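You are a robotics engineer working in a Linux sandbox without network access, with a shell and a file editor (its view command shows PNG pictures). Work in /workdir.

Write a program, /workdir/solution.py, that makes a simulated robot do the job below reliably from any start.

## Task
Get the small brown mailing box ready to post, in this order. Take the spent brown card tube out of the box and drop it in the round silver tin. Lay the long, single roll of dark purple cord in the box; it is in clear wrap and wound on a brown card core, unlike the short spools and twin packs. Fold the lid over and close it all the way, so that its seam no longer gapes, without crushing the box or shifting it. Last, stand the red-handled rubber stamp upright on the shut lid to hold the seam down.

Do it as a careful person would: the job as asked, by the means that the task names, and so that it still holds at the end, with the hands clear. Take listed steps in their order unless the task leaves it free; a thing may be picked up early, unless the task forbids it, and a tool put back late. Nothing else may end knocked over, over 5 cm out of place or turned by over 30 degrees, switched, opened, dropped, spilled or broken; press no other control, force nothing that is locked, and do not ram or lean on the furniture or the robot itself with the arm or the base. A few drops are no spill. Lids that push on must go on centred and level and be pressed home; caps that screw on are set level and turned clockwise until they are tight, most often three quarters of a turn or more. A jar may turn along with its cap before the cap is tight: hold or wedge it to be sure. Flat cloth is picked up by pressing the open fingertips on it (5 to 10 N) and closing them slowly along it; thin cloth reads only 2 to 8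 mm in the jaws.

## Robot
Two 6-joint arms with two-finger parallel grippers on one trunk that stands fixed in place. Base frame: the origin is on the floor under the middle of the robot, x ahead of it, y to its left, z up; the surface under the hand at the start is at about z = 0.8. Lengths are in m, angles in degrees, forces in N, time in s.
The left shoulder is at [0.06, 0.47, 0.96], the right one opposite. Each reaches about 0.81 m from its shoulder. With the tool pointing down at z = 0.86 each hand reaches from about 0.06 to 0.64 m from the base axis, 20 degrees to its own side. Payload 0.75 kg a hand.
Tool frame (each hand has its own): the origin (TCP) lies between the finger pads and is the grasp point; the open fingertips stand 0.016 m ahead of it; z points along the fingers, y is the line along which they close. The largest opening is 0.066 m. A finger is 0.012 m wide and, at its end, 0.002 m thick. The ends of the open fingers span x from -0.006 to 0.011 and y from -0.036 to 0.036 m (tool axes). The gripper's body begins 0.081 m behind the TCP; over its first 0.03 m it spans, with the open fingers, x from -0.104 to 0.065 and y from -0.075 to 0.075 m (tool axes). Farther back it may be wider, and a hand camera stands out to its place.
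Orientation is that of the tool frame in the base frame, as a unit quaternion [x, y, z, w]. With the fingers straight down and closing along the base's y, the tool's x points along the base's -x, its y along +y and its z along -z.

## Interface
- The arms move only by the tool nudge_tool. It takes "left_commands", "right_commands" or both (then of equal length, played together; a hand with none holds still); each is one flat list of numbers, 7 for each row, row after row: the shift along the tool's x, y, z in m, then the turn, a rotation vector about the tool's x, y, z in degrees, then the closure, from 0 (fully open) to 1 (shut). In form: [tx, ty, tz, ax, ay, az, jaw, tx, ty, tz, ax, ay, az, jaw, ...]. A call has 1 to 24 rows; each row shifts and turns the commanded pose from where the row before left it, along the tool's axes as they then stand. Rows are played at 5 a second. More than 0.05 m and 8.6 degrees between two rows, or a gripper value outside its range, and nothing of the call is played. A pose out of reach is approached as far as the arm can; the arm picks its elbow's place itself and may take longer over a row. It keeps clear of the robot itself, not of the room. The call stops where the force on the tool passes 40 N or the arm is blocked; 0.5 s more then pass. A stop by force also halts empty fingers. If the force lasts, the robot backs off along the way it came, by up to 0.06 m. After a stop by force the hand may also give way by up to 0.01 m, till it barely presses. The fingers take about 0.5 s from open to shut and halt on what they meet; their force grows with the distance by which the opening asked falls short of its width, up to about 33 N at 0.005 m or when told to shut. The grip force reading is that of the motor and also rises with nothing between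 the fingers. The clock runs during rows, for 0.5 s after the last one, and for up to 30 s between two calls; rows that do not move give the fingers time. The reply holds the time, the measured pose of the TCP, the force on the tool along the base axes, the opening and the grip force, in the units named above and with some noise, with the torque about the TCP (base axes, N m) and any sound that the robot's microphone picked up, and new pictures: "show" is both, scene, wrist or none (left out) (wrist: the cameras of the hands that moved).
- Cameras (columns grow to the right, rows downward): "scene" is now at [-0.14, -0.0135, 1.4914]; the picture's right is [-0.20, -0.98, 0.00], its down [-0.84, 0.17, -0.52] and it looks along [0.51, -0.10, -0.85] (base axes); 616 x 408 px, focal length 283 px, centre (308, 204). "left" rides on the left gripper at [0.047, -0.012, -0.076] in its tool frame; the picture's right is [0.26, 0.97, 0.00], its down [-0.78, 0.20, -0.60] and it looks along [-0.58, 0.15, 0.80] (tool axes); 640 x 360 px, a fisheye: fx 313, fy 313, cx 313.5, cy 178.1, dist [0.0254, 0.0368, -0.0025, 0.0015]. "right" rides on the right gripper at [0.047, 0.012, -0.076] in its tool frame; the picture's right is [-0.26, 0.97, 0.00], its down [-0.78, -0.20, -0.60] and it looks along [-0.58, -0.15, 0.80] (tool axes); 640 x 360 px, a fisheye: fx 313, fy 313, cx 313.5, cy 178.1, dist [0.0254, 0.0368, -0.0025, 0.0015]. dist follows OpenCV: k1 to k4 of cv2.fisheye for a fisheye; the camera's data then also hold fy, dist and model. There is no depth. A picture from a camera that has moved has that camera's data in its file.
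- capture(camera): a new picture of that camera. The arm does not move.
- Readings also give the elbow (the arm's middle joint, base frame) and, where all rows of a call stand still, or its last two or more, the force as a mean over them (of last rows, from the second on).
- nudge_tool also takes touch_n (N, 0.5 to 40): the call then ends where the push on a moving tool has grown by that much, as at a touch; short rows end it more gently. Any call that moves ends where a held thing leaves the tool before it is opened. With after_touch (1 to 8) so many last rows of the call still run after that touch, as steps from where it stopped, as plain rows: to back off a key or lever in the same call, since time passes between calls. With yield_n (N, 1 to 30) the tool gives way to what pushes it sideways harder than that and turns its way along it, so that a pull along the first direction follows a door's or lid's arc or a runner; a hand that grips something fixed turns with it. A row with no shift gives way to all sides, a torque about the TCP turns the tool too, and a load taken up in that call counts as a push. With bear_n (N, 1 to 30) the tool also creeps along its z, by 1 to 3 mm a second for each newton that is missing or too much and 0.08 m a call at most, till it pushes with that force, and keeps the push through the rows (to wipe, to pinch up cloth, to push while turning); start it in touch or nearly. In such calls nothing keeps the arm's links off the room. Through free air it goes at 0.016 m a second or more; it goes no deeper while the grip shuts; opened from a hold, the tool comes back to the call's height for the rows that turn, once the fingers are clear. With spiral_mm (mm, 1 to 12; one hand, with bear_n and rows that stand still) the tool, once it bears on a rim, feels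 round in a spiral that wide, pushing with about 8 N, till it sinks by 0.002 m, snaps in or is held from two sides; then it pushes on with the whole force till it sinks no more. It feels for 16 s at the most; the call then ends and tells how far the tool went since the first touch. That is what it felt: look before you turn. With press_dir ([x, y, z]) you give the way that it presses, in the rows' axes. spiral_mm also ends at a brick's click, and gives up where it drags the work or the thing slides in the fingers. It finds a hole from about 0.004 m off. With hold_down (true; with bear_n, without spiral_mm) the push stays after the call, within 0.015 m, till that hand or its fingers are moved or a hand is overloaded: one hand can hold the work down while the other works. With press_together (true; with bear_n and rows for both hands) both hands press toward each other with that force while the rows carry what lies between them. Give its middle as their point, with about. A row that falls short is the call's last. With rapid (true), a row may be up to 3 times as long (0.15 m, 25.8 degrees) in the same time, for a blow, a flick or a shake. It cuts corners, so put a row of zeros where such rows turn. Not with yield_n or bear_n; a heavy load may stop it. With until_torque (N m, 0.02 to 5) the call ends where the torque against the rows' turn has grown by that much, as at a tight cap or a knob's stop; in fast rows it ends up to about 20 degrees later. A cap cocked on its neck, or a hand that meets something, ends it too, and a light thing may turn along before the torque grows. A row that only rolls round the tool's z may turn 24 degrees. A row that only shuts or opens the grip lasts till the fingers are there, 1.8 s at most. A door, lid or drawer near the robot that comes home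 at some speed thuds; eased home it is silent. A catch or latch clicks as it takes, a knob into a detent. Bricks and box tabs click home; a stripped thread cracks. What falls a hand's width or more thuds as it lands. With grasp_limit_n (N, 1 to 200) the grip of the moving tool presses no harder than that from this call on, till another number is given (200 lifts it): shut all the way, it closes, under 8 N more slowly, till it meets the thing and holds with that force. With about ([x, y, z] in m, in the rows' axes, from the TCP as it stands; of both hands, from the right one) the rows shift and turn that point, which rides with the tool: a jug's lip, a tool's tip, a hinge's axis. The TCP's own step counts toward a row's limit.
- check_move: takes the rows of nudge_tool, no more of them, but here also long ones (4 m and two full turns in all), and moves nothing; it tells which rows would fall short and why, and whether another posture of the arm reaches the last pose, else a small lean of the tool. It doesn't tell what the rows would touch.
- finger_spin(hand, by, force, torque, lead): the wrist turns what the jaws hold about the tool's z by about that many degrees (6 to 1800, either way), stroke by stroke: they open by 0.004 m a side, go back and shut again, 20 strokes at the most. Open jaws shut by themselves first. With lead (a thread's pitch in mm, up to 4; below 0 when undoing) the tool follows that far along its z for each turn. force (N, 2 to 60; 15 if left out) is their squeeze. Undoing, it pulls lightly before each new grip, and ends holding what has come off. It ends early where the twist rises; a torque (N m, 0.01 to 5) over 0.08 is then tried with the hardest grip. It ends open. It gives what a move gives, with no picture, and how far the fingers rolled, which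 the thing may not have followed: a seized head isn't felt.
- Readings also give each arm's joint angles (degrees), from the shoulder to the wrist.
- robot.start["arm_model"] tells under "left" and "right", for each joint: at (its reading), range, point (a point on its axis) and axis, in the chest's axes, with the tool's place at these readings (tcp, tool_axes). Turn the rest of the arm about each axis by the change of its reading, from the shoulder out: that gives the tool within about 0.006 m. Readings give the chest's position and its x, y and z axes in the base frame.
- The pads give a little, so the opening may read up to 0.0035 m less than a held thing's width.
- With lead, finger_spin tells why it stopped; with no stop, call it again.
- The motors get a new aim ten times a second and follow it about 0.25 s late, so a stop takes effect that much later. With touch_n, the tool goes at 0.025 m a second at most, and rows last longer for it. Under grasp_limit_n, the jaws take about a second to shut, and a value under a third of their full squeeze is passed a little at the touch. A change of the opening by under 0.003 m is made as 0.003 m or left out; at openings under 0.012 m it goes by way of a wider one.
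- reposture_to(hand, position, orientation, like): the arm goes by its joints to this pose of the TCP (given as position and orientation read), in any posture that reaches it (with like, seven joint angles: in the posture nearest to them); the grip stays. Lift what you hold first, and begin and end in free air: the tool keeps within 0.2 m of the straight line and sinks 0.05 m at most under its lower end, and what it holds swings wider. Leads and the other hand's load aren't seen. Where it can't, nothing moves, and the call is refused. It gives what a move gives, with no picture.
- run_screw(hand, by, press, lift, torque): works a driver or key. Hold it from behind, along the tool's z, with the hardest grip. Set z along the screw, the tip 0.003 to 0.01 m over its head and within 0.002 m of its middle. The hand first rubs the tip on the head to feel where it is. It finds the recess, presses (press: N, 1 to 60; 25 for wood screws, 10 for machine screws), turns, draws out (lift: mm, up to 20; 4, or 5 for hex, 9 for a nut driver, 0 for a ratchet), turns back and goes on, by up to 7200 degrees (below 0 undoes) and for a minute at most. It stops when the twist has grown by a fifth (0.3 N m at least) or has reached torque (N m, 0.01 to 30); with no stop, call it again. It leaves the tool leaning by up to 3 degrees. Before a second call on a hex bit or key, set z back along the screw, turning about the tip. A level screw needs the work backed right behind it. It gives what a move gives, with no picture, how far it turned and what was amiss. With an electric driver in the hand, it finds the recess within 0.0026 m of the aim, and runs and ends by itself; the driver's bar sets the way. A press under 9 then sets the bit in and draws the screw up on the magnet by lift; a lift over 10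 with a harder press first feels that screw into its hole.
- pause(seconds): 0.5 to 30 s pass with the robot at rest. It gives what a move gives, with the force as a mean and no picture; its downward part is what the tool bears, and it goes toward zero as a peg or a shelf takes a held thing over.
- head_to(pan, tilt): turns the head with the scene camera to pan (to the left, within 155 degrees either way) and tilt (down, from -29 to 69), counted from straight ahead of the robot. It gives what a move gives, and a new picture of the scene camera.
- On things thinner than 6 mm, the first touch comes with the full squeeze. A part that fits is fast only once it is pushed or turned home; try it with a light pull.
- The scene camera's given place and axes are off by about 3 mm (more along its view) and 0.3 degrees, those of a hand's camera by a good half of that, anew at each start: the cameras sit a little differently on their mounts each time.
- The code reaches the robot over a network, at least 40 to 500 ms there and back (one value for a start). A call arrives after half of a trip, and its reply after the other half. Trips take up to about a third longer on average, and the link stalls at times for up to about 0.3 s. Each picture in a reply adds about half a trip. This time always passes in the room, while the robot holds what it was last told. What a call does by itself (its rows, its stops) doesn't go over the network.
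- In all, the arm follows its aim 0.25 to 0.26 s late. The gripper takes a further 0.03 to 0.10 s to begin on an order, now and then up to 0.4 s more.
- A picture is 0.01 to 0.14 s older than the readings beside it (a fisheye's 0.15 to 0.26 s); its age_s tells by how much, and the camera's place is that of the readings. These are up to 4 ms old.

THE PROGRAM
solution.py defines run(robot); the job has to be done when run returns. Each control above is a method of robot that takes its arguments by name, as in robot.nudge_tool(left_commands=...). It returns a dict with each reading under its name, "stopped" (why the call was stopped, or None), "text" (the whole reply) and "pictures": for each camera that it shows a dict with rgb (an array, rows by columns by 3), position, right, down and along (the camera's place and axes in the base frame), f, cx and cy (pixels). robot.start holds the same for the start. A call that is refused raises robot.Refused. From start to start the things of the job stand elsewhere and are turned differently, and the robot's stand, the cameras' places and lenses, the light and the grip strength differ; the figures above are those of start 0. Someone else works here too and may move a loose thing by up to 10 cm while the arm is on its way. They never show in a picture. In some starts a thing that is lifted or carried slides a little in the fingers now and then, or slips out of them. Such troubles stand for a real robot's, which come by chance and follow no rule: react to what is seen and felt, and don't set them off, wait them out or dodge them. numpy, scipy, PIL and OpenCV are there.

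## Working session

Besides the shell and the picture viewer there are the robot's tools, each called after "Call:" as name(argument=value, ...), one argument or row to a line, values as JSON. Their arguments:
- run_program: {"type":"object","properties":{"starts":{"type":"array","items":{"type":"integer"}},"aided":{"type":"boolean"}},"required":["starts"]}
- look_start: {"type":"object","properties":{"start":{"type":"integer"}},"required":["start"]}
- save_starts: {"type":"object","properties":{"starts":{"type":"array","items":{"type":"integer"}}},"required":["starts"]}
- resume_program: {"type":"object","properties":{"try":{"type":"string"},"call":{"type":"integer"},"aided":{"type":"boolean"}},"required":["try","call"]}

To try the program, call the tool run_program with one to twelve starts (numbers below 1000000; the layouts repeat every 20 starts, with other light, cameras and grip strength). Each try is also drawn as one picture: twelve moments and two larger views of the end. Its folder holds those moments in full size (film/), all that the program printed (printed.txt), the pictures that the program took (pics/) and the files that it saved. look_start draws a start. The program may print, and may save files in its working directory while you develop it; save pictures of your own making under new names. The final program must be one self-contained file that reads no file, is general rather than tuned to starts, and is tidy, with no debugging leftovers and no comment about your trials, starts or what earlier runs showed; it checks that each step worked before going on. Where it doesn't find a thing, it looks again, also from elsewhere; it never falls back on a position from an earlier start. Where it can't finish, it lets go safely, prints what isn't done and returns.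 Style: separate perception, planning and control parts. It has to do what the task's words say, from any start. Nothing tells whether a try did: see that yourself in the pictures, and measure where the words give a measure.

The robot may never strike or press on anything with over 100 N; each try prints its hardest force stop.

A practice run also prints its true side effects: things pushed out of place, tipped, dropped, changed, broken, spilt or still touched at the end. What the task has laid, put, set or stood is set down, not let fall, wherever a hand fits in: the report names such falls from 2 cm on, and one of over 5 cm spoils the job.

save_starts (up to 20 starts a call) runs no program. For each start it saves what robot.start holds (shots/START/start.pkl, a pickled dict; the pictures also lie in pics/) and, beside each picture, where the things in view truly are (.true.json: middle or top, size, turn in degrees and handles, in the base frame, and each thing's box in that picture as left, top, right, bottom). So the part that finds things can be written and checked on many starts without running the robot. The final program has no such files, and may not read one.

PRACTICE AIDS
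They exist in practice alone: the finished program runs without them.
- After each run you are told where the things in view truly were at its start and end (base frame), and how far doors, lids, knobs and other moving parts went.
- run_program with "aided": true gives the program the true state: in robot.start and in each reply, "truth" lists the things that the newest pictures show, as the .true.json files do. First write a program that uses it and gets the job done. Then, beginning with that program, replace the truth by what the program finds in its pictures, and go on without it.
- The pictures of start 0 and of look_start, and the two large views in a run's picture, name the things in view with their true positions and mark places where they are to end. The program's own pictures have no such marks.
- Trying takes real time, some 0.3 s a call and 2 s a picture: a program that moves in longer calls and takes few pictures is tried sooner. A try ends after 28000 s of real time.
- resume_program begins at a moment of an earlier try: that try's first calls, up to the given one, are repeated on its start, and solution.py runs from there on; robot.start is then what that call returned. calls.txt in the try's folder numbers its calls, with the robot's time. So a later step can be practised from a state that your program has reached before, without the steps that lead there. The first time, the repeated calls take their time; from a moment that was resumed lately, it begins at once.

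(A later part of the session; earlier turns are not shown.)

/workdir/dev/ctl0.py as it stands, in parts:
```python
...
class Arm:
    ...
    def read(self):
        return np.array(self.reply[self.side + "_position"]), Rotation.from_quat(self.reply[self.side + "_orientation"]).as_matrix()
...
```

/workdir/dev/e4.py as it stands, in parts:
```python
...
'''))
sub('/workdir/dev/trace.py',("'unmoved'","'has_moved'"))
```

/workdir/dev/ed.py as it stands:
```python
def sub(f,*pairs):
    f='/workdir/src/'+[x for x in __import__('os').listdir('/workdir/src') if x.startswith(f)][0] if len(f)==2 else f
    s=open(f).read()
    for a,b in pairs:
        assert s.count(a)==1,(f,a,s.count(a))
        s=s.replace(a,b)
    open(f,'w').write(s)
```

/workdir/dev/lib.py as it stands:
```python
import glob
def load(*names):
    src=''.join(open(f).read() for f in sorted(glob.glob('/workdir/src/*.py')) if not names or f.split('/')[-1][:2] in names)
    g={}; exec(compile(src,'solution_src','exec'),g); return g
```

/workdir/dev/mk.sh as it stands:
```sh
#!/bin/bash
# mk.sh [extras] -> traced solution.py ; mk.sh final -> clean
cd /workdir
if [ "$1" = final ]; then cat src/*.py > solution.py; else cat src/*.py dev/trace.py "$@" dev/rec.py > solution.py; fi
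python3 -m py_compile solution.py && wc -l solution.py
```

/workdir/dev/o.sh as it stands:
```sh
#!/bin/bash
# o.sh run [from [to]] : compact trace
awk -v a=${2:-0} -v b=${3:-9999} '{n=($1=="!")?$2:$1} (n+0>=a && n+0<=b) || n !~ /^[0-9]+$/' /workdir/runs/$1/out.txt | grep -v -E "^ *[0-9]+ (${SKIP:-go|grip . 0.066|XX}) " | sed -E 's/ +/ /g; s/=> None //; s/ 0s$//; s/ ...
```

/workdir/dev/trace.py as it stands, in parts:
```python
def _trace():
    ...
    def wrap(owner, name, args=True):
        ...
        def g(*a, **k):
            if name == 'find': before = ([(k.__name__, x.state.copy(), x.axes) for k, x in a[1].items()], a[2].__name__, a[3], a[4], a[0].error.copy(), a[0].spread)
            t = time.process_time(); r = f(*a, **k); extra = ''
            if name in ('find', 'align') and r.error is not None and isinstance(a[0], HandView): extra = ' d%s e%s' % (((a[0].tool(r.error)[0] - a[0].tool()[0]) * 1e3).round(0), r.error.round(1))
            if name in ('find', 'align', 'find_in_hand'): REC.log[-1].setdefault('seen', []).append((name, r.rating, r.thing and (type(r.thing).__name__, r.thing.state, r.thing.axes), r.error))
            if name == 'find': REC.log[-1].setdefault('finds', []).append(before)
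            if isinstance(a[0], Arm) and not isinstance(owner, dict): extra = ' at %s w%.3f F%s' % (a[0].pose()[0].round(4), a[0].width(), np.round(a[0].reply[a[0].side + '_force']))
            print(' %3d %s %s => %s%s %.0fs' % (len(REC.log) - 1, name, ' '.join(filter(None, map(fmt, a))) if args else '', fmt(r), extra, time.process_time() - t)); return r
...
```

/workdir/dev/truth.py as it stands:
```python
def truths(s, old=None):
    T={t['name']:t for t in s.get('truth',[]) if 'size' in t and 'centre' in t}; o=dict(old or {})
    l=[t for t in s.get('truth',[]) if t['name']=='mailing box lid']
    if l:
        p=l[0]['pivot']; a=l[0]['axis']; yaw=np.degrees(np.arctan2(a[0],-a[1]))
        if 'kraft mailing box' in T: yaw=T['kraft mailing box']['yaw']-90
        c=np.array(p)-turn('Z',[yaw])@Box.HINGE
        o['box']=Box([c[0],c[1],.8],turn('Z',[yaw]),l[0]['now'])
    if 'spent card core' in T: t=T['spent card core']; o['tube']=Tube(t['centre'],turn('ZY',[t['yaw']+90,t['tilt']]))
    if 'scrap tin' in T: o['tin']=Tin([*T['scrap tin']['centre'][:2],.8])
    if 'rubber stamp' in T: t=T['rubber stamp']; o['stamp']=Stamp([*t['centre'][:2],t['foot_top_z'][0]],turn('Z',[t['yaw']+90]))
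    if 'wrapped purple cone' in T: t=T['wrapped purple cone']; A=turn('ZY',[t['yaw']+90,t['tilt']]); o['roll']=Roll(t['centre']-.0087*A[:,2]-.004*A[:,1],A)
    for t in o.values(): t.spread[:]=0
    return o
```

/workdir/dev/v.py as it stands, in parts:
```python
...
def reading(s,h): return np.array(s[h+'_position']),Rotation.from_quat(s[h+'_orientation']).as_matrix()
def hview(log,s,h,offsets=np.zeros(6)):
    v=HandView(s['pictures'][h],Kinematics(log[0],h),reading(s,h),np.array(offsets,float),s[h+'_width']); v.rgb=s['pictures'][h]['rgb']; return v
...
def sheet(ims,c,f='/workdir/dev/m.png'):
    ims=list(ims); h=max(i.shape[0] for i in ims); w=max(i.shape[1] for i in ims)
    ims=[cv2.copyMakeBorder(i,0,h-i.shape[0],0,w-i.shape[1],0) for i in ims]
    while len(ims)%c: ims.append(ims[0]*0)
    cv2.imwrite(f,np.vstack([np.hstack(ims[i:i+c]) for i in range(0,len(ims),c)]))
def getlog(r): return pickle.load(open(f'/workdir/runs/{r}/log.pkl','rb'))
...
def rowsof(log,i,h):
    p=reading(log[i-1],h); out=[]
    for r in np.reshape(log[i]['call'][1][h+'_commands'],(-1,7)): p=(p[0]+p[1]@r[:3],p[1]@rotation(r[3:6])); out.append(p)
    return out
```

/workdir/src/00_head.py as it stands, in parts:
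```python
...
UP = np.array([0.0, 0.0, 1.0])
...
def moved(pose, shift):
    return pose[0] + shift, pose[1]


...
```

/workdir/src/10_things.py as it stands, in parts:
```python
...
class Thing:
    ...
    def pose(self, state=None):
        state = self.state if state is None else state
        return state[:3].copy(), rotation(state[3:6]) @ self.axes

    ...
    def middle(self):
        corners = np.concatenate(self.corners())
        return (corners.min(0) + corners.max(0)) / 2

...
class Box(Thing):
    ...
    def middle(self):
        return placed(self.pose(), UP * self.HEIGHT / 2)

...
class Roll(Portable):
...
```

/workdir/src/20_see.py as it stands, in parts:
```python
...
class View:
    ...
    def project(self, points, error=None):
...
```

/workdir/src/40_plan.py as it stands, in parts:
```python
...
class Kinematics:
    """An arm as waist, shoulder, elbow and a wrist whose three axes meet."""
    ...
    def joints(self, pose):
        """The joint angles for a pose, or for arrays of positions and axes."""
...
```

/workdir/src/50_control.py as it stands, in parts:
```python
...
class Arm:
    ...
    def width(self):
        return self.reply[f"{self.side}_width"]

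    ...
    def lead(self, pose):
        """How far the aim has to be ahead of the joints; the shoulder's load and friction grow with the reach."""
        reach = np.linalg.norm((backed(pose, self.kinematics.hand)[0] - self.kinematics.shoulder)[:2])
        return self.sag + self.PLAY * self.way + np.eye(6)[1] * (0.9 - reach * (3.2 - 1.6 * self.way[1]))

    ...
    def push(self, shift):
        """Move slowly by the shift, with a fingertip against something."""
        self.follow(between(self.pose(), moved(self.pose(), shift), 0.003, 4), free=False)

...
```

View /workdir/dev/m.png

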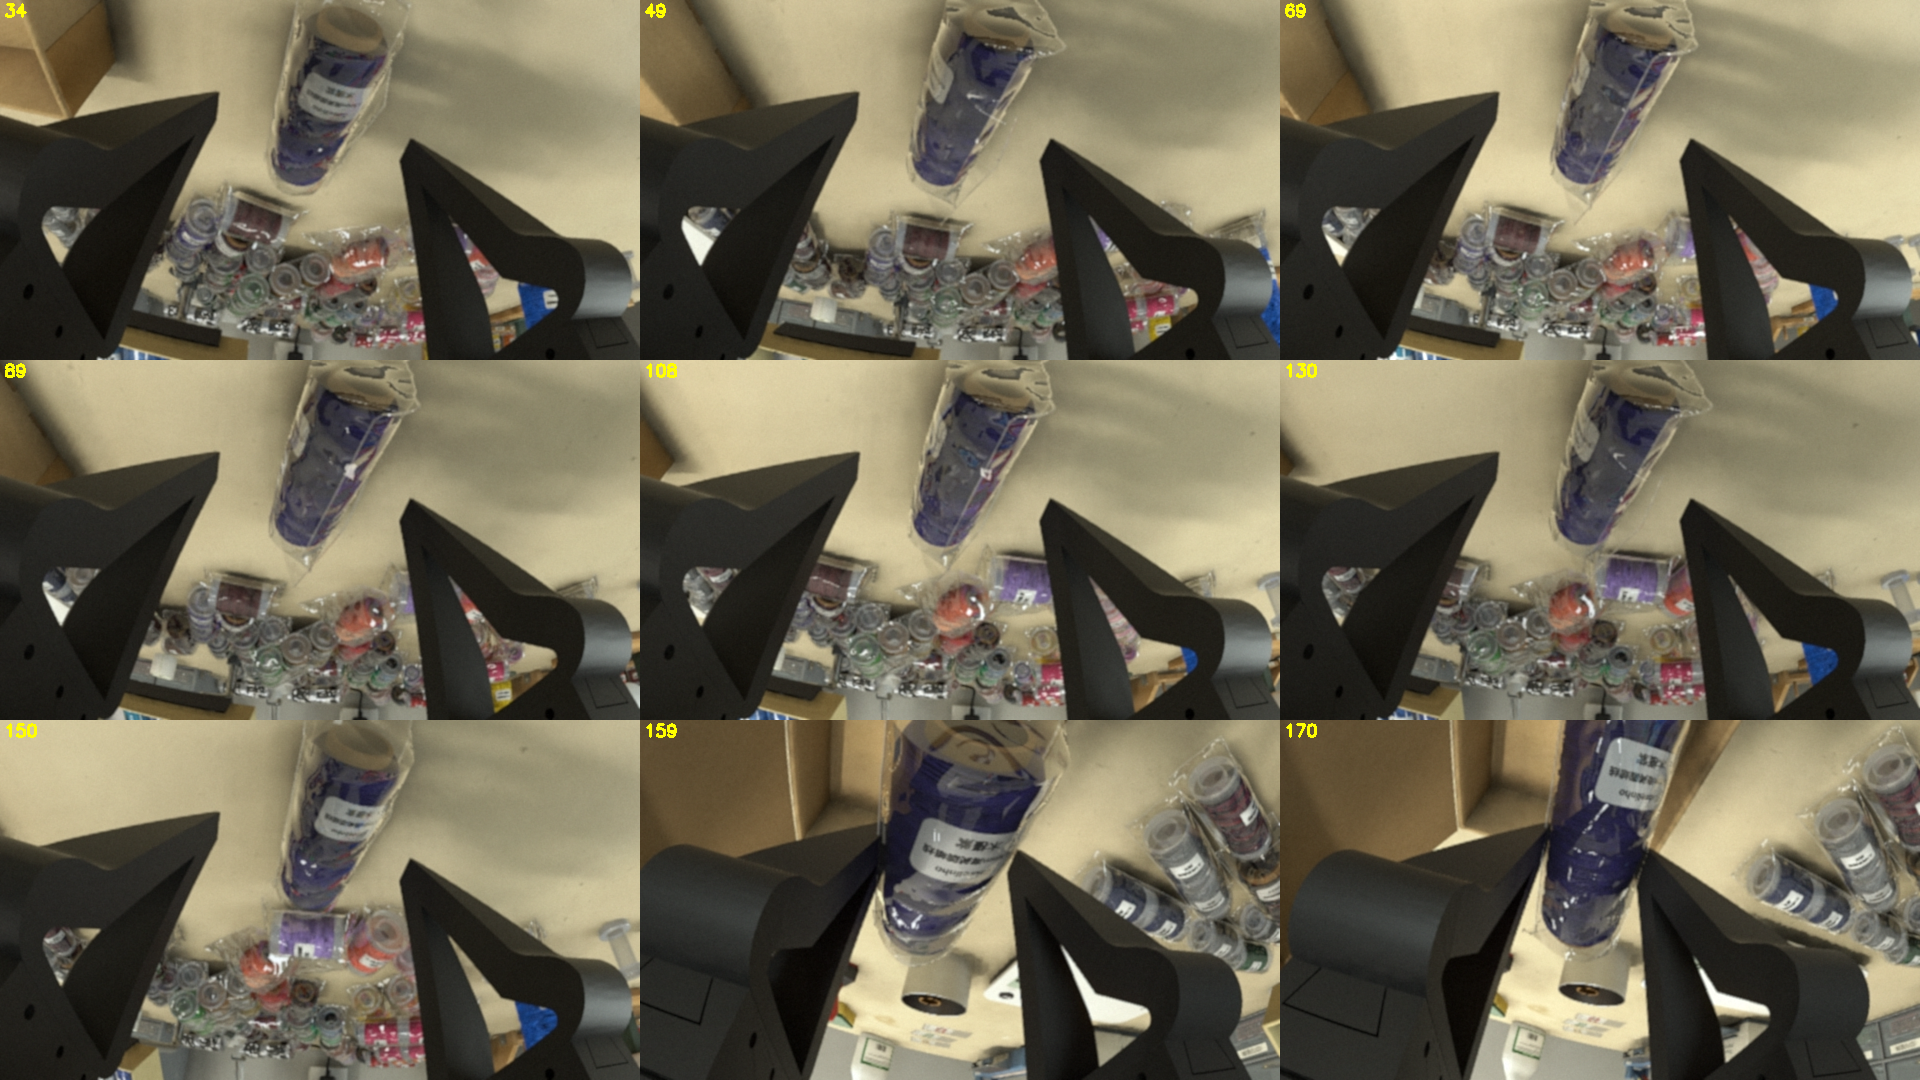

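```bash
cd /workdir/dev; cat > t1.py <<'E'
from v import *
log=getlog('024_start133')
K=Kinematics(log[0],'left')
print(log[0]['arm_model']['left']['range'])
for i in list(range(154,170)):
    s=log[i]
    if s['call'][0]!='nudge_tool': continue
    rows=rowsof(log,i,'left')
    print(i,len(rows),s['left_joint angles'],K.joints(reading(s,'left')).round(1),s['left_force'],s['left_torque'],s['left_width'],s['left_elbow'])
print(log[161]['text']); print(log[162]['text'])
E
python3 t1.py
```

```text
[[-175.0, 175.0], [-104.0, 70.0], [0.0, 0.0], [2.0, 178.0], [-175.0, 175.0], [-105.0, 126.0], [-175.0, 175.0]]
154 2 [24.3, 17.3, 0.0, 120.1, -4.8, 22.9, 11.4] [-24.3 -61.5 108.9   4.8  22.9 -11.5] [-8.6, 1.8, 1.2] [-0.15, -0.33, -0.04] 0.0403 [0.1929, 0.4101, 1.2291]
155 4 [24.2, 13.9, 0.0, 118.2, -2.6, 27.9, 9.3] [-24.2 -64.9 107.    2.5  27.9  -9.3] [-1.9, -0.6, -11.2] [-0.13, -0.39, -0.04] 0.0403 [0.179, 0.417, 1.237]
156 14 [13.3, 23.3, 0.0, 102.5, 26.3, 57.3, -90.6] [-13.3 -55.4  91.2 -26.4  57.3  90.6] [-14.9, 1.3, 0.8] [0.11, -0.39, 0.11] 0.0403 [0.229, 0.4301, 1.2119]
157 24 [44.1, 43.2, 0.0, 55.6, 18.6, 71.5, -49.6] [-44.1 -35.5  44.4 -18.6  71.5  49.6] [-19.7, 19.6, -4.2] [-0.26, -0.22, 0.1] 0.0403 [0.2389, 0.2971, 1.1381]
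158 3 [47.5, 46.2, 0.0, 51.4, 18.0, 71.3, -45.7] [-47.5 -32.6  40.3 -17.9  71.2  45.6] [-10.8, 13.2, 0.9] [0.21, 0.32, -0.12] 0.0403 [0.2342, 0.2801, 1.125]
159 1 [47.5, 46.2, 0.0, 51.4, 17.9, 71.2, -45.7] [-47.4 -32.6  40.3 -18.   71.1  45.7] [-9.8, 12.3, 0.9] [0.15, 0.3, -0.12] 0.0403 [0.2339, 0.2801, 1.124]
161 4 [48.0, 46.0, 0.0, 52.2, 19.7, 69.7, -46.5] [-48.  -32.9  41.1 -19.8  69.5  46.5] [22.0, -24.5, -0.3] [0.36, 0.18, -0.14] 0.0403 [0.2318, 0.2791, 1.1261]
162 3 [48.0, 45.0, 0.0, 53.1, 20.8, 69.1, -47.2] [-48.  -33.8  41.9 -20.8  69.   47.1] [22.4, -23.8, -0.3] [0.33, 0.18, -0.09] 0.0403 [0.23, 0.2809, 1.13]
163 4 [48.2, 45.0, 0.0, 52.7, 19.9, 69.8, -46.6] [-48.2 -33.8  41.5 -20.   69.7  46.6] [-7.0, 7.4, 0.1] [-0.32, -0.14, 0.1] 0.0403 [0.229, 0.2809, 1.1299]
164 6 [48.5, 45.7, 0.0, 54.7, 21.2, 66.9, -47.1] [-48.5 -33.2  43.5 -21.3  66.7  47.1] [3.5, -4.4, 6.6] [0.31, 0.2, -0.13] 0.0403 [0.2297, 0.2781, 1.1271]
165 4 [48.7, 45.5, 0.0, 54.7, 20.5, 67.1, -47.5] [-48.6 -33.3  43.5 -20.7  67.1  47.4] [16.9, -19.6, -4.0] [-0.21, -0.29, 0.13] 0.0403 [0.2289, 0.2777, 1.1281]
166 4 [48.7, 45.1, 0.0, 54.9, 20.4, 67.0, -47.4] [-48.6 -33.7  43.6 -20.5  67.   47.3] [18.9, -21.2, -1.8] [0.13, 0.15, -0.12] 0.0403 [0.2281, 0.2791, 1.1301]
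167 14 [49.3, 45.9, 0.0, 61.6, 22.4, 58.5, -49.1] [-49.3 -32.8  50.3 -22.4  58.5  49.1] [12.0, -11.6, 13.7] [0.42, 0.13, -0.16] 0.0357 [0.2271, 0.2749, 1.1261]
168 6 [48.3, 45.5, 0.0, 52.5, 20.3, 69.6, -46.8] [-48.2 -33.3  41.4 -20.4  69.4  46.8] [-3.1, 2.4, -8.4] [-0.21, -0.21, 0.11] 0.0313 [0.23, 0.2791, 1.1281]
169 2 [48.2, 45.5, 0.0, 52.9, 20.3, 69.2, -46.7] [-48.2 -33.2  41.7 -20.4  69.2  46.8] [21.9, -24.2, -0.7] [0.31, 0.22, -0.12] 0.0313 [0.23, 0.2791, 1.1281]
clock: 398.0
left_position: [0.4125, -0.0167, 0.8989]
left_orientation: [0.691, 0.696, -0.168, 0.103]
left_force: [22.0, -24.5, -0.3]
left_torque: [0.36, 0.18, -0.14]
left_width: 0.0403
left_finger_force: 9.9
left_joint angles: [48.0, 46.0, 0.0, 52.2, 19.7, 69.7, -46.5]
left_elbow: [0.2318, 0.2791, 1.1261]
right_position: [0.225, -0.4485, 1.053]
right_orientation: [0.009, 1.0, 0.008, -0.005]
right_force: [-0.6, -0.1, 0.2]
right_torque: [0.02, 0.02, 0.0]
right_width: 0.066
right_finger_force: 0.1
right_joint angles: [6.3, -36.7, 0.0, 123.5, 1.0, 93.7, 7.3]
right_elbow: [-0.0711, -0.484, 1.236]
left joints allow a turn about the tool's z of: [120.0, -220.0]
chest position: [-0.0, 0.0, 0.9599]
chest axes: [[1.0, 0.0, 0.0], [0.0, 1.0, 0.0], [0.0, 0.0, 1.0]]
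head pan, tilt: [0.0, 52.1]
clock: 399.3
left_position: [0.4103, -0.0185, 0.905]
left_orientation: [0.691, 0.693, -0.176, 0.109]
left_force: [22.4, -23.8, -0.3]
left_torque: [0.33, 0.18, -0.09]
left_width: 0.0403
left_finger_force: 9.9
left_joint angles: [48.0, 45.0, 0.0, 53.1, 20.8, 69.1, -47.2]
left_elbow: [0.23, 0.2809, 1.13]
right_position: [0.225, -0.4485, 1.053]
right_orientation: [0.009, 1.0, 0.008, -0.005]
right_force: [0.0, -0.6, 0.0]
right_torque: [-0.01, 0.0, -0.02]
right_width: 0.066
right_finger_force: 0.1
right_joint angles: [6.3, -36.7, 0.0, 123.5, 1.0, 93.7, 7.3]
right_elbow: [-0.0711, -0.484, 1.236]
left joints allow a turn about the tool's z of: [120.0, -220.0]
chest position: [-0.0, 0.0, 0.9599]
chest axes: [[1.0, 0.0, 0.0], [0.0, 1.0, 0.0], [0.0, 0.0, 1.0]]
head pan, tilt: [0.0, 52.1]
```

```bash
cd /workdir; cat dev/ed.py; cat > dev/e1.py <<'E'
import sys; sys.path.insert(0,'/workdir/dev')
from ed import sub
sub('50',("""        if stopped:
            self.aim = self.kinematics.joints(self.reading())
        elif "bear_n" in options:
            self.way = np.clip((self.kinematics.joints(moved(self.pose(), -0.005 * UP)) - self.joints()) / 0.15, -1, 1)
            self.aim = self.kinematics.joints(self.reading()) + self.lead(self.pose())
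""","""        if stopped or "bear_n" in options:      # the robot has shifted the aim itself
            self.aim, self.sag = self.kinematics.joints(self.reading()), np.zeros(6)
        if "bear_n" in options and not stopped:
            self.way = np.clip((self.kinematics.joints(moved(self.pose(), -0.005 * UP)) - self.joints()) / 0.15, -1, 1)
            self.aim = self.aim + self.lead(self.pose())
"""))
sub('10',("(0.066, 0.054), 12.0, 0.043","(0.066, 0.054), 28.0, 0.043"))
sub('60',("TABLE + 1.6 * Roll.RADIUS - lowest_tip","TABLE + 1.9 * Roll.RADIUS - lowest_tip"),
("arm.push(0.048 * way)","arm.push(0.048 * way + 0.005 * UP)"))
E
python3 dev/e1.py; python3 - <<'E'
s=open('/workdir/dev/trace.py').read()
s=s.replace("extra = ' at %s w%.3f F%s' % (a[0].pose()[0].round(4), a[0].width(), np.round(a[0].reply[a[0].side + '_force']))","extra = ' at %s w%.3f F%s s%s' % (a[0].pose()[0].round(4), a[0].width(), np.round(a[0].reply[a[0].side + '_force']), a[0].sag.round(1))")
open('/workdir/dev/trace.py','w').write(s)
E
bash dev/mk.sh
```

```text
def sub(f,*pairs):
    f='/workdir/src/'+[x for x in __import__('os').listdir('/workdir/src') if x.startswith(f)][0] if len(f)==2 else f
    s=open(f).read()
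    for a,b in pairs:
        assert s.count(a)==1,(f,a,s.count(a))
        s=s.replace(a,b)
    open(f,'w').write(s)
1726 solution.py
```

Call:
run_program(
  starts=[133,134,106,138],
)

```text
start 133: the program ran to its end; ended at 231 s after 81 calls; force stops 0; side effects: none; picture: runs/025_start133/film.png
truly, at the start (base frame, m): spent card core middle [0.39, 0.0, 0.825], turned -90.0 degrees; scrap tin top [0.463, -0.257, 0.804], turned 7.0 degrees; wrapped purple cone middle [0.444, 0.176, 0.815], turned -90.0 degrees; mailing box top [0.39, 0.0, 0.804], turned 90.0 degrees; mailing box lid middle [0.318, 0.0, 0.901], turned to 110.0 degrees (shut 0.0, open 115.0); rubber stamp middle [0.343, -0.354, 0.839], turned -114.0 degrees; mailing box top top [0.314, 0.0, 0.905], turned 90.0 degrees; scrap tin middle [0.463, -0.257, 0.825], turned 7.0 degrees; kraft mailing box middle [0.39, 0.0, 0.821], turned 90.0 degrees; bench scale tare button middle [0.544, -0.255, 0.819], slid to -0.0 (shut 0.0, open 0.002); jade blue cord spool middle [0.603, 0.059, 0.922], turned -90.0 degrees; whale-fall blue cord spool middle [0.603, 0.089, 0.922], turned -90.0 degrees; prussian blue cord spool middle [0.603, 0.118, 0.922], turned -90.0 degrees; iceland blue cord spool middle [0.603, 0.148, 0.922], turned -90.0 degrees; navy twin pack middle [0.562, -0.06, 0.814], turned -93.0 degrees; kraft sample tray middle [0.62, 0.08, 0.944], turned -90.0 degrees
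truly, at the end (base frame, m): spent card core middle [0.458, -0.258, 0.825], turned -177.0 degrees; scrap tin top [0.463, -0.257, 0.804], turned 7.0 degrees; mailing box top [0.393, -0.001, 0.804], turned 90.0 degrees; mailing box lid middle [0.403, -0.001, 0.842], turned to -0.0 degrees (shut 0.0, open 115.0); rubber stamp middle [0.412, 0.003, 0.883], turned -84.0 degrees; mailing box top top [0.408, -0.001, 0.844], turned 90.0 degrees; sponge middle [0.32, -0.6, 0.816]; spray bottle trigger middle [0.388, -0.807, 1.025], turned to -0.0 degrees (shut 0.0, open 20.0); scrap tin middle [0.463, -0.257, 0.825], turned 7.0 degrees; wrapped ivory spool middle [0.554, 0.444, 0.814], turned 46.0 degrees; wrapped coral spool middle [0.538, 0.336, 0.814], turned 72.0 degrees; wrapped lilac spool middle [0.527, 0.292, 0.814], turned 174.0 degrees; red cord sample sachet middle [0.55, -0.565, 0.801], turned -86.0 degrees; blue cord cone middle [0.605, 0.5, 0.862], turned -90.0 degrees; blossom twin pack middle [0.585, 0.389, 0.814], turned -52.0 degrees; green cord sample sachet middle [0.54, -0.645, 0.801], turned -96.0 degrees
truly, parts that move: mailing box lid turns from 0 (shut) to 115 (open) degrees: 110 at the start, -0 to 112.7 on the way, -0 at the end; bench scale tare button slides from 0 (shut) to 2 (open) mm: -0 at the start, -0 to -0 on the way, -0 at the end; spray bottle trigger turns from 0 (shut) to 20 (open) degrees: -0 at the start, -0 to -0 on the way, -0 at the end
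! 53 None ['heard: thud']
The box is ready to post.

start 134: the program ran to its end; ended at 224 s after 81 calls; force stops 0; side effects: none; picture: runs/025_start134/film.png
truly, at the start (base frame, m): spent card core middle [0.39, 0.0, 0.825], turned -90.0 degrees; scrap tin top [0.395, -0.237, 0.804], turned 3.0 degrees; wrapped purple cone middle [0.444, 0.176, 0.815], turned -90.0 degrees; mailing box top [0.39, 0.0, 0.804], turned 90.0 degrees; mailing box lid middle [0.318, 0.0, 0.901], turned to 110.0 degrees (shut 0.0, open 115.0); rubber stamp middle [0.451, -0.36, 0.839], turned 31.0 degrees; mailing box top top [0.314, 0.0, 0.905], turned 90.0 degrees; scrap tin middle [0.395, -0.237, 0.825], turned 3.0 degrees; kraft mailing box middle [0.39, 0.0, 0.821], turned 90.0 degrees; bench scale tare button middle [0.544, -0.255, 0.819], slid to -0.0 (shut 0.0, open 0.002); navy twin pack middle [0.562, -0.06, 0.814], turned -93.0 degrees; whale-fall blue cord spool middle [0.603, 0.089, 0.922], turned -90.0 degrees; prussian blue cord spool middle [0.603, 0.118, 0.922], turned -90.0 degrees; jade blue cord spool middle [0.603, 0.059, 0.922], turned -90.0 degrees; iceland blue cord spool middle [0.603, 0.148, 0.922], turned -90.0 degrees; moonlight blue cord spool middle [0.632, 0.088, 0.956], turned -90.0 degrees
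truly, at the end (base frame, m): spent card core middle [0.389, -0.238, 0.825], turned -180.0 degrees; scrap tin top [0.395, -0.237, 0.804], turned 3.0 degrees; wrapped purple cone middle [0.377, -0.011, 0.822], turned 23.0 degrees; mailing box top [0.391, 0.001, 0.804], turned 90.0 degrees; mailing box lid middle [0.4, 0.001, 0.842], turned to -0.0 degrees (shut 0.0, open 115.0); rubber stamp middle [0.41, 0.002, 0.883], turned 76.0 degrees; mailing box top top [0.406, 0.001, 0.844], turned 90.0 degrees; sponge middle [0.32, -0.6, 0.816]; scrap tin middle [0.395, -0.237, 0.825], turned 3.0 degrees; empty bobbin middle [0.525, 0.59, 0.822], turned 70.0 degrees; wrapped ivory spool middle [0.554, 0.444, 0.814], turned 46.0 degrees; wrapped coral spool middle [0.538, 0.336, 0.814], turned 72.0 degrees; wrapped lilac spool middle [0.527, 0.292, 0.814], turned 174.0 degrees; red cord sample sachet middle [0.55, -0.565, 0.801], turned -86.0 degrees; blue cord cone middle [0.605, 0.5, 0.862], turned -90.0 degrees; blossom twin pack middle [0.585, 0.389, 0.814], turned -52.0 degrees
truly, parts that move: mailing box lid turns from 0 (shut) to 115 (open) degrees: 110 at the start, -0 to 110.1 on the way, -0 at the end; bench scale tare button slides from 0 (shut) to 2 (open) mm: -0 at the start, -0 to -0 on the way, -0 at the end; print button slides from 0 (shut) to 2 (open) mm: -0 at the start, -0 to -0 on the way, -0 at the end; printer power switch turns from -12 (shut) to 12 (open) degrees: -12 at the start, -12 to -12 on the way, -12 at the end
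The box is ready to post.

start 106: the program ran to its end; ended at 223 s after 82 calls; force stops 0; side effects: none; picture: runs/025_start106/film.png
truly, at the start (base frame, m): spent card core middle [0.39, 0.0, 0.825], turned -90.0 degrees; scrap tin top [0.44, -0.137, 0.804], turned 20.0 degrees; wrapped purple cone middle [0.444, 0.176, 0.815], turned -90.0 degrees; mailing box top [0.39, 0.0, 0.804], turned 90.0 degrees; mailing box lid middle [0.318, 0.0, 0.901], turned to 110.0 degrees (shut 0.0, open 115.0); rubber stamp middle [0.296, -0.259, 0.839], turned -105.0 degrees; mailing box top top [0.314, 0.0, 0.905], turned 90.0 degrees; scrap tin middle [0.44, -0.137, 0.825], turned 20.0 degrees; bench scale tare button middle [0.544, -0.255, 0.819], slid to -0.0 (shut 0.0, open 0.002); kraft mailing box middle [0.39, 0.0, 0.821], turned 90.0 degrees; navy twin pack middle [0.562, -0.06, 0.814], turned -93.0 degrees; bench scale middle [0.63, -0.2, 0.809], turned -90.0 degrees; slate twin pack middle [0.57, -0.013, 0.814], turned -110.0 degrees; prussian blue cord spool middle [0.603, 0.118, 0.922], turned -90.0 degrees; iceland blue cord spool middle [0.603, 0.148, 0.922], turned -90.0 degrees; whale-fall blue cord spool middle [0.603, 0.089, 0.922], turned -90.0 degrees
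truly, at the end (base frame, m): spent card core middle [0.436, -0.14, 0.825], turned -166.0 degrees; scrap tin top [0.44, -0.137, 0.804], turned 20.0 degrees; wrapped purple cone middle [0.401, -0.006, 0.818], turned -177.0 degrees; mailing box top [0.392, 0.002, 0.804], turned 90.0 degrees; mailing box lid middle [0.401, 0.002, 0.842], turned to -0.0 degrees (shut 0.0, open 115.0); rubber stamp middle [0.415, 0.01, 0.883], turned -90.0 degrees; mailing box top top [0.407, 0.002, 0.844], turned 90.0 degrees; sponge middle [0.32, -0.6, 0.816]; spray bottle trigger middle [0.388, -0.807, 1.025], turned to -0.0 degrees (shut 0.0, open 20.0); empty bobbin middle [0.535, 0.545, 0.822], turned 110.0 degrees; empty bobbin middle [0.525, 0.59, 0.822], turned 70.0 degrees; wrapped ivory spool middle [0.554, 0.444, 0.814], turned 46.0 degrees; wrapped coral spool middle [0.538, 0.336, 0.814], turned 72.0 degrees; red cord sample sachet middle [0.55, -0.565, 0.801], turned -86.0 degrees; wrapped lilac spool middle [0.527, 0.292, 0.814], turned 174.0 degrees; blue cord cone middle [0.605, 0.5, 0.862], turned -90.0 degrees
truly, parts that move: mailing box lid turns from 0 (shut) to 115 (open) degrees: 110 at the start, -0 to 110.1 on the way, -0 at the end; bench scale tare button slides from 0 (shut) to 2 (open) mm: -0 at the start, -0 to -0 on the way, -0 at the end; spray bottle trigger turns from 0 (shut) to 20 (open) degrees: -0 at the start, -0 to -0 on the way, -0 at the end
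The box is ready to post.

start 138: the program ran to its end; ended at 250 s after 92 calls; force stops 0; side effects: none; picture: runs/025_start138/film.png
truly, at the start (base frame, m): spent card core middle [0.39, 0.05, 0.825], turned -90.0 degrees; scrap tin top [0.421, -0.076, 0.804], turned 13.0 degrees; wrapped purple cone middle [0.444, 0.226, 0.815], turned -90.0 degrees; mailing box top [0.39, 0.05, 0.804], turned 90.0 degrees; mailing box lid middle [0.318, 0.05, 0.901], turned to 110.0 degrees (shut 0.0, open 115.0); rubber stamp middle [0.38, -0.212, 0.839], turned 82.0 degrees; mailing box top top [0.314, 0.05, 0.905], turned 90.0 degrees; scrap tin middle [0.421, -0.076, 0.825], turned 13.0 degrees; kraft mailing box middle [0.39, 0.05, 0.821], turned 90.0 degrees; prussian blue cord spool middle [0.603, 0.168, 0.922], turned -90.0 degrees; iceland blue cord spool middle [0.603, 0.198, 0.922], turned -90.0 degrees; whale-fall blue cord spool middle [0.603, 0.139, 0.922], turned -90.0 degrees; jade blue cord spool middle [0.603, 0.109, 0.922], turned -90.0 degrees; wave blue cord spool middle [0.632, 0.168, 0.956], turned -90.0 degrees; sea blue cord spool middle [0.632, 0.197, 0.956], turned -90.0 degrees; moonlight blue cord spool middle [0.632, 0.138, 0.956], turned -90.0 degrees
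truly, at the end (base frame, m): spent card core middle [0.422, -0.085, 0.825], turned 1.0 degrees; mailing box top [0.394, 0.049, 0.804], turned 90.0 degrees; mailing box lid middle [0.403, 0.049, 0.842], turned to -0.0 degrees (shut 0.0, open 115.0); rubber stamp middle [0.415, 0.052, 0.883], turned 82.0 degrees; mailing box top top [0.409, 0.049, 0.844], turned 90.0 degrees; sponge middle [0.32, -0.55, 0.816]; spray bottle trigger middle [0.388, -0.757, 1.025], turned to -0.0 degrees (shut 0.0, open 20.0); wrapped coral spool middle [0.538, 0.386, 0.814], turned 72.0 degrees; wrapped lilac spool middle [0.527, 0.341, 0.814], turned 174.0 degrees; wrapped ivory spool middle [0.554, 0.493, 0.814], turned 46.0 degrees; red cord sample sachet middle [0.55, -0.515, 0.801], turned -86.0 degrees; spray bottle middle [0.42, -0.775, 0.935], turned -30.0 degrees; green cord sample sachet middle [0.54, -0.595, 0.801], turned -96.0 degrees; blossom twin pack middle [0.585, 0.439, 0.814], turned -52.0 degrees; blue cord cone middle [0.605, 0.55, 0.862], turned -90.0 degrees
truly, parts that move: mailing box lid turns from 0 (shut) to 115 (open) degrees: 110 at the start, -0 to 110.9 on the way, -0 at the end; bench scale tare button slides from 0 (shut) to 2 (open) mm: -0 at the start, -0 to -0 on the way, -0 at the end; spray bottle trigger turns from 0 (shut) to 20 (open) degrees: -0 at the start, -0 to -0 on the way, -0 at the end
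The box is ready to post.
```

```bash
cd /workdir; SKIP='find_in_hand|has_moved' bash dev/o.sh 025_start134 30 62 | sed -E 's/ [0-9]+s$//'; cd dev;  cat > t1.py <<'E'
from v import *
ims=[]
for r in ('025_start133','025_start134','025_start106','025_start138'):
    log=getlog(r)
    idx=[i for i,s in enumerate(log) if 'left' in s['pictures'] and i>25][:6]
    print(r,idx)
    for i in idx[2:5]:
        im=log[i]['pictures']['left']['rgb'][...,::-1].copy(); cv2.putText(im,r+' '+str(i),(4,16),0,.55,(0,255,255),2); ims.append(im)
sheet(ims,3)
E
python3 t1.py
```

```text
 30 travel L ([.417 .17 .915] <0,-10,0>)
 30 grip L .066 at [.4166 .1691 .915] w.066 F[-17 12 -4] s[-.2 .2 -.3 .3 .2 -.3]
 31 find => S(.71 Roll[.4302 .1668 .8149] z[1 .01 -0]) d[0 -0 0] e[.8 -.2 .3 -2.2 -1.4 -.9]
 31 plan_move => T(11.1 L ([.429 .167 .82] <1,18,0>) -> ([.392 .002 .828] <-87,18,-8>) Box)
 31 grip L .066 at [.4168 .1696 .9151] w.066 F[-15 11 -2] s[-.2 .2 -.3 .3 .2 -.3]
 32 travel L ([.416 .167 .858] <1,18,0>)
 32 settle L ([.416 .167 .858] <1,18,0>) .004 => True at [.4165 .1652 .8573] w.066 F[12 -12 -4] s[-.1 -0 .1 .5 -.3 -.3]
 33 align => S(.93 Roll[.4305 .1669 .8149] z[1 0 -0]) d[-0 -4 5] e[.6 -.6 .1 -2.5 -1.4 -1.4]
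 34 go L ([.421 .167 .843] <1,18,0>) .006 => True at [.4194 .1666 .8417] w.066 F[-1 -1 6] s[-0 -.1 0 .6 -.3 -.3]
 35 go L ([.421 .167 .843] <1,18,0>) .006 => True at [.4212 .1676 .8417] w.066 F[-4 3 -1] s[-.1 -.2 -0 .5 -.1 -.3]
 35 settle L ([.421 .167 .843] <1,18,0>) => True at [.4212 .1676 .8417] w.066 F[-4 3 -1] s[-.1 -.2 -0 .5 -.1 -.3]
 36 go L ([.429 .167 .828] <1,18,0>) => True at [.4295 .1648 .8296] w.066 F[-11 10 3] s[-0 -.2 .1 .5 -0 0]
 37 bear_down L .023 3 at [.4324 .1625 .8228] w.066 F[-6 5 8] s[0 0 0 0 0 0]
 37 feel_floor L .800 => True at [.4324 .1625 .8188] w.066 F[-6 5 8] s[0 0 0 0 0 0]
 38 grip L 0 28.000 at [.4334 .1622 .8187] w.043 F[1 -2 6] s[0 0 0 0 0 0]
 39 rise L .025 => True at [.4347 .1612 .8449] w.043 F[-2 2 -10] s[0 -.1 .3 -0 -.2 .2]
 39 pick L Roll ([.429 .167 .82] <1,18,0>) 0 => True
 40 travel L ([.435 .165 .844] <-87,19,-8>)
 41 travel L ([.409 -.002 .887] <-87,19,-8>)
 42 align => S(.00 Box[.3931 .0006] yaw .3 lid 110.5) d[-0 1 -2] e[.8 0 .4 -2.1 -1.3 -.9]
 43 find => S(.91 Box[.3937 .0005] yaw .2 lid 112.0)
 43 settle L ([.409 -.002 .887] <-87,19,-8>) .005 => True at [.4111 -.0025 .8874] w.043 F[-15 20 -0] s[-.2 -.4 1 -.1 -.6 0]
 44 go L ([.406 -.002 .875] <-87,19,-8>) .006 => True at [.4054 -.0023 .8755] w.043 F[20 -22 -2] s[-.1 -.1 .6 -.2 -.3 .3]
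 44 settle L ([.406 -.002 .875] <-87,19,-8>) => True at [.4054 -.0023 .8755] w.043 F[20 -22 -2] s[-.1 -.1 .6 -.2 -.3 .3]
 45 go L ([.392 -.003 .828] <-87,19,-8>) .005 => True at [.3932 -.0023 .8307] w.043 F[7 -5 8] s[-.2 .1 .6 -.2 -.2 .2]
 45 lower L ([.392 -.003 .828] <-87,19,-8>) => True
 46 grip L .050 at [.392 -.0022 .8266] w.050 F[4 -2 7] s[-.2 .1 .6 -.2 -.2 .2]
 47 rise L .076 [.3 .002 .999] => True at [.4142 -.0029 .9019] w.051 F[-3 3 -8] s[-.1 -.1 .9 -.2 -.5 -0]
 47 put L <-87,18,-8> => True
 48 travel L ([.393 .058 .953] <-90,2,0>)
 49 grip L .066 at [.3907 .0589 .9532] w.066 F[18 -21 3] s[-.1 -.1 .8 -.2 -.5 .1]
 50 align => S(.97 Box[.3931 .0012] yaw -.3 lid 112.2) d[-1 -1 2] e[.4 -.2 .1 -1.4 -1.3 -1.5]
 50 find => S(.92 Roll[.3794 -.0004 .8189] z[-.37 .93 0]) d[0 -0 0] e[.4 -.3 .1 -1.5 -1.3 -1.5]
 51 grip R 0 5 at [.2163 -.4531 1.0467] w.000 F[0 1 0] s[.8 -0 -.5 -.6 .6 .8]
 52 travel L ([.22 .45 1.05] <0,0,0>)
 53 travel R ([.282 -.002 .928] <60,18,0>)
 56 bear_down R .006 4 at [.4264 .0022 .8659] w.000 F[-1 -1 8] s[0 0 0 0 0 0]
 57 rise R .040 => True at [.4269 .0008 .9015] w.000 F[-1 -1 -9] s[0 -.4 .3 .1 -.4 -.3]
 58 travel R ([.394 -.13 .976] <90,20,0>)
 59 grip R .066 at [.3924 -.1305 .9744] w.066 F[3 3 1] s[.1 -.4 0 -0 -.2 -.3]
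 61 find => S(.95 Box[.3945 .0007] yaw -.1 lid .2)
 61 align => S(.99 Box[.3931 .0006] yaw .5 lid -.4) d[-1 1 -4] e[.5 -0 .1 -.1 -2.7 -.6]
 62 find => S(.94 Box[.3946 .0007] yaw -.1 lid .2)
The box is ready to post.
025_start133 [28, 31, 33, 41, 49, 58]
025_start134 [28, 31, 33, 42, 50]
025_start106 [27, 30, 32, 40, 50]
025_start138 [26, 36, 38, 40, 48, 58]
```

View /workdir/dev/m.png

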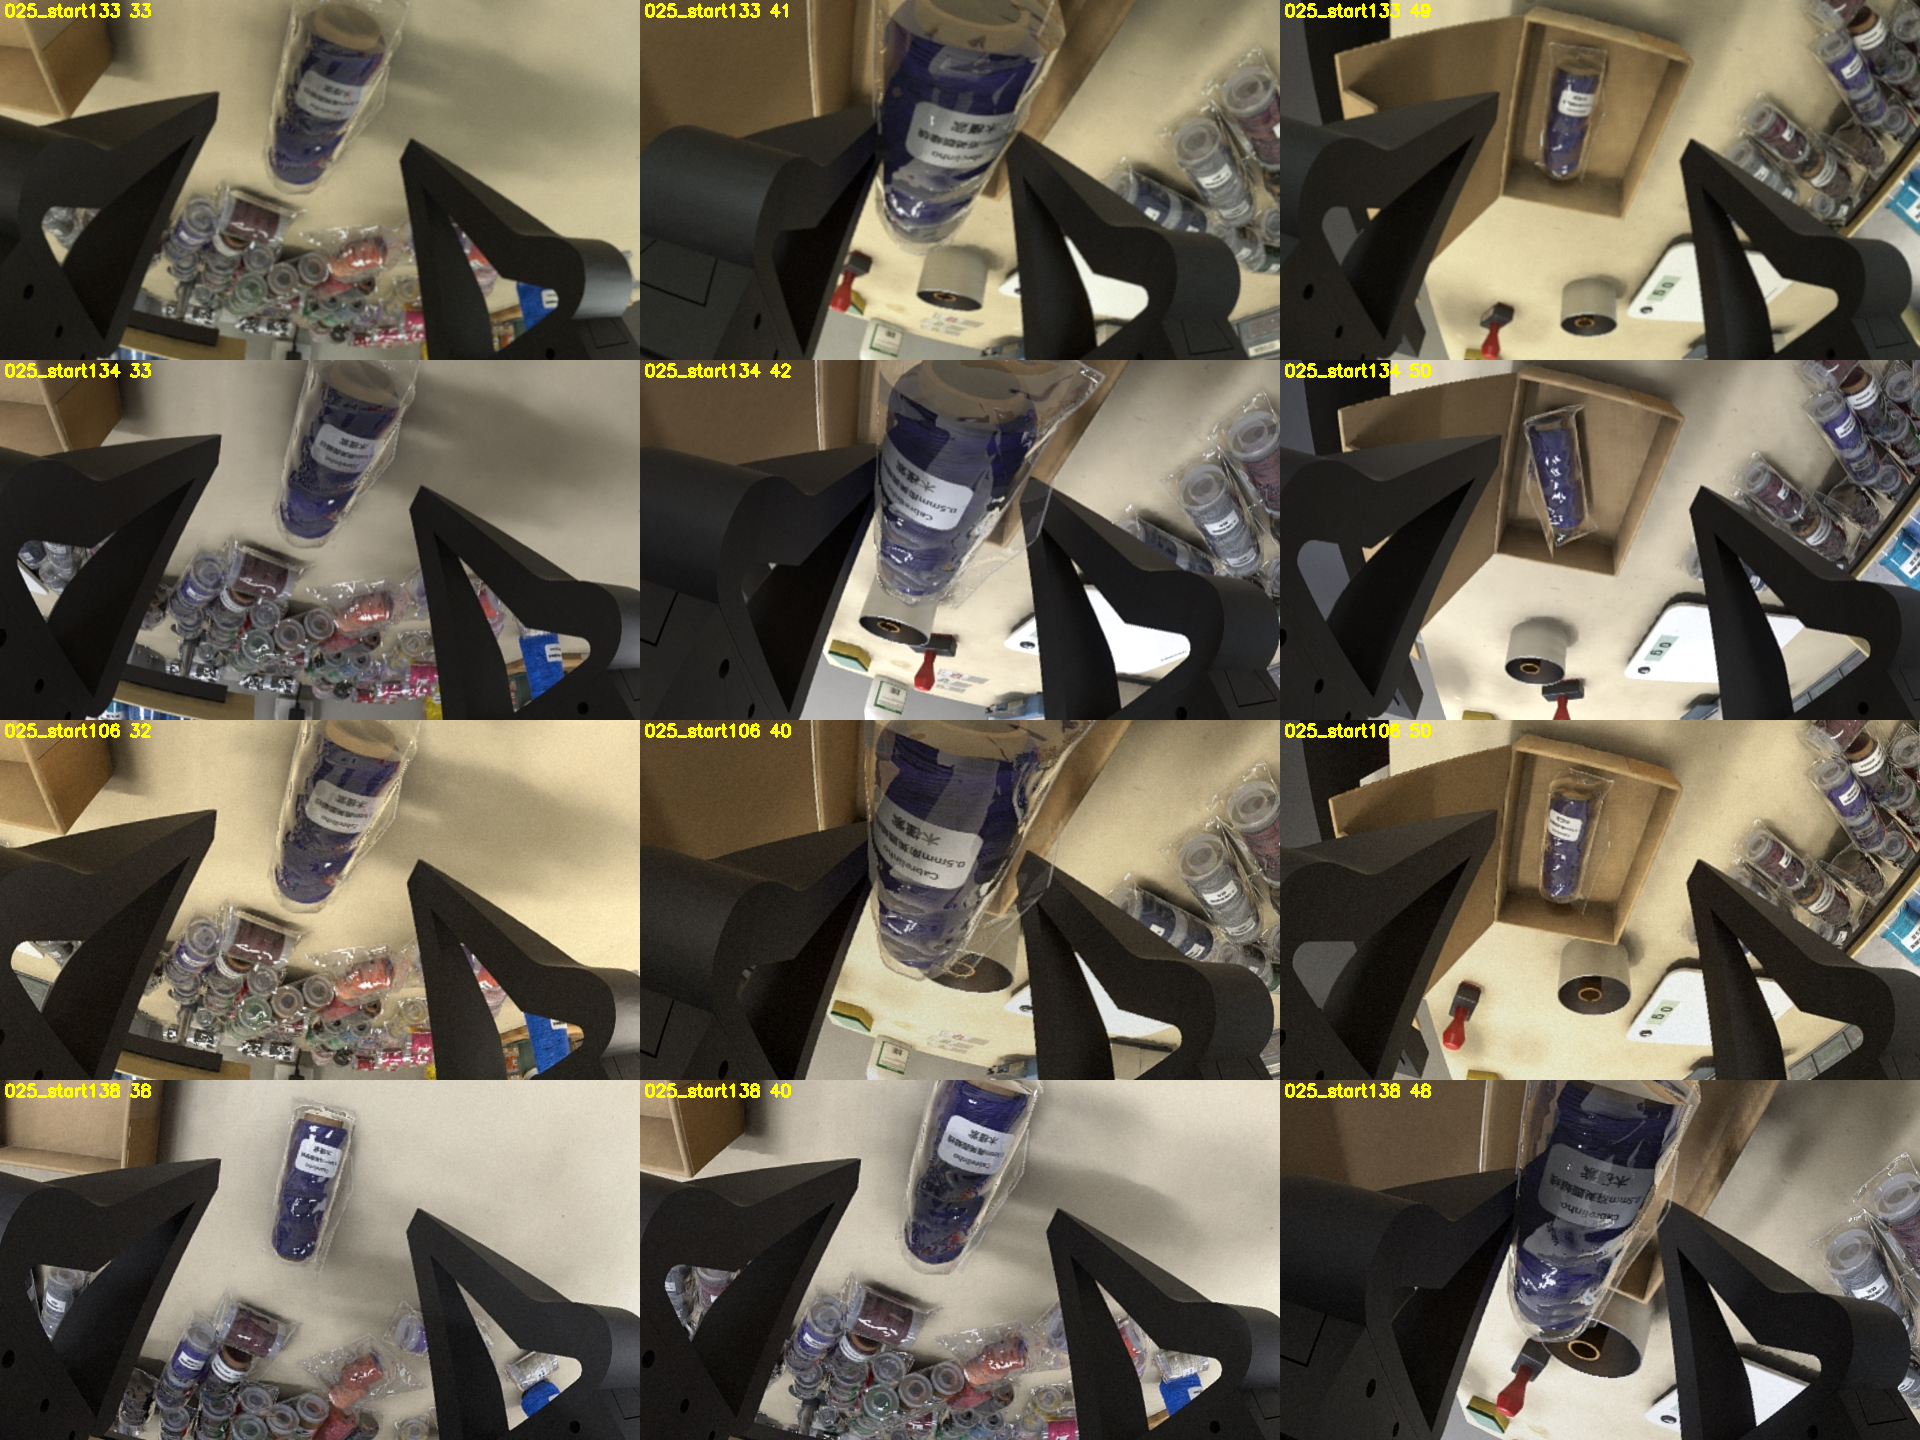

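```bash
cd /workdir/dev; cat > w2.py <<'E'
from v import *
import glob,re
ims=[]
for pre in sys.argv[1:]:
  for d in sorted(glob.glob(f'/workdir/runs/{pre}_start*')):
    r=d.split('/')[-1]; log=getlog(r); last=None
    for i,s in enumerate(log):
        for k,(nm,rt,t,e) in enumerate(s.get('seen',[])):
            if nm=='find' and t and t[0]=='Roll' and 'scene' not in s['pictures']: last=(i,k,t,e,s)
    i,k,t,e,s=last; th=Roll(); th.state,th.axes=t[1],t[2]
    h=list(s['pictures'])[0]; v=hview(log,s,h,e); c=v.project(th.middle()).astype(int)
    im=cv2.copyMakeBorder(v.rgb[...,::-1],200,200,200,200,0)[c[1]+90:c[1]+310,c[0]+130:c[0]+270].copy()
    cv2.putText(im,r[1:3]+r[9:],(2,14),0,.5,(0,255,255),2); ims.append(im)
sheet(ims,12)
E
python3 w2.py 019 023 024 025
```

```text
(no output)
```

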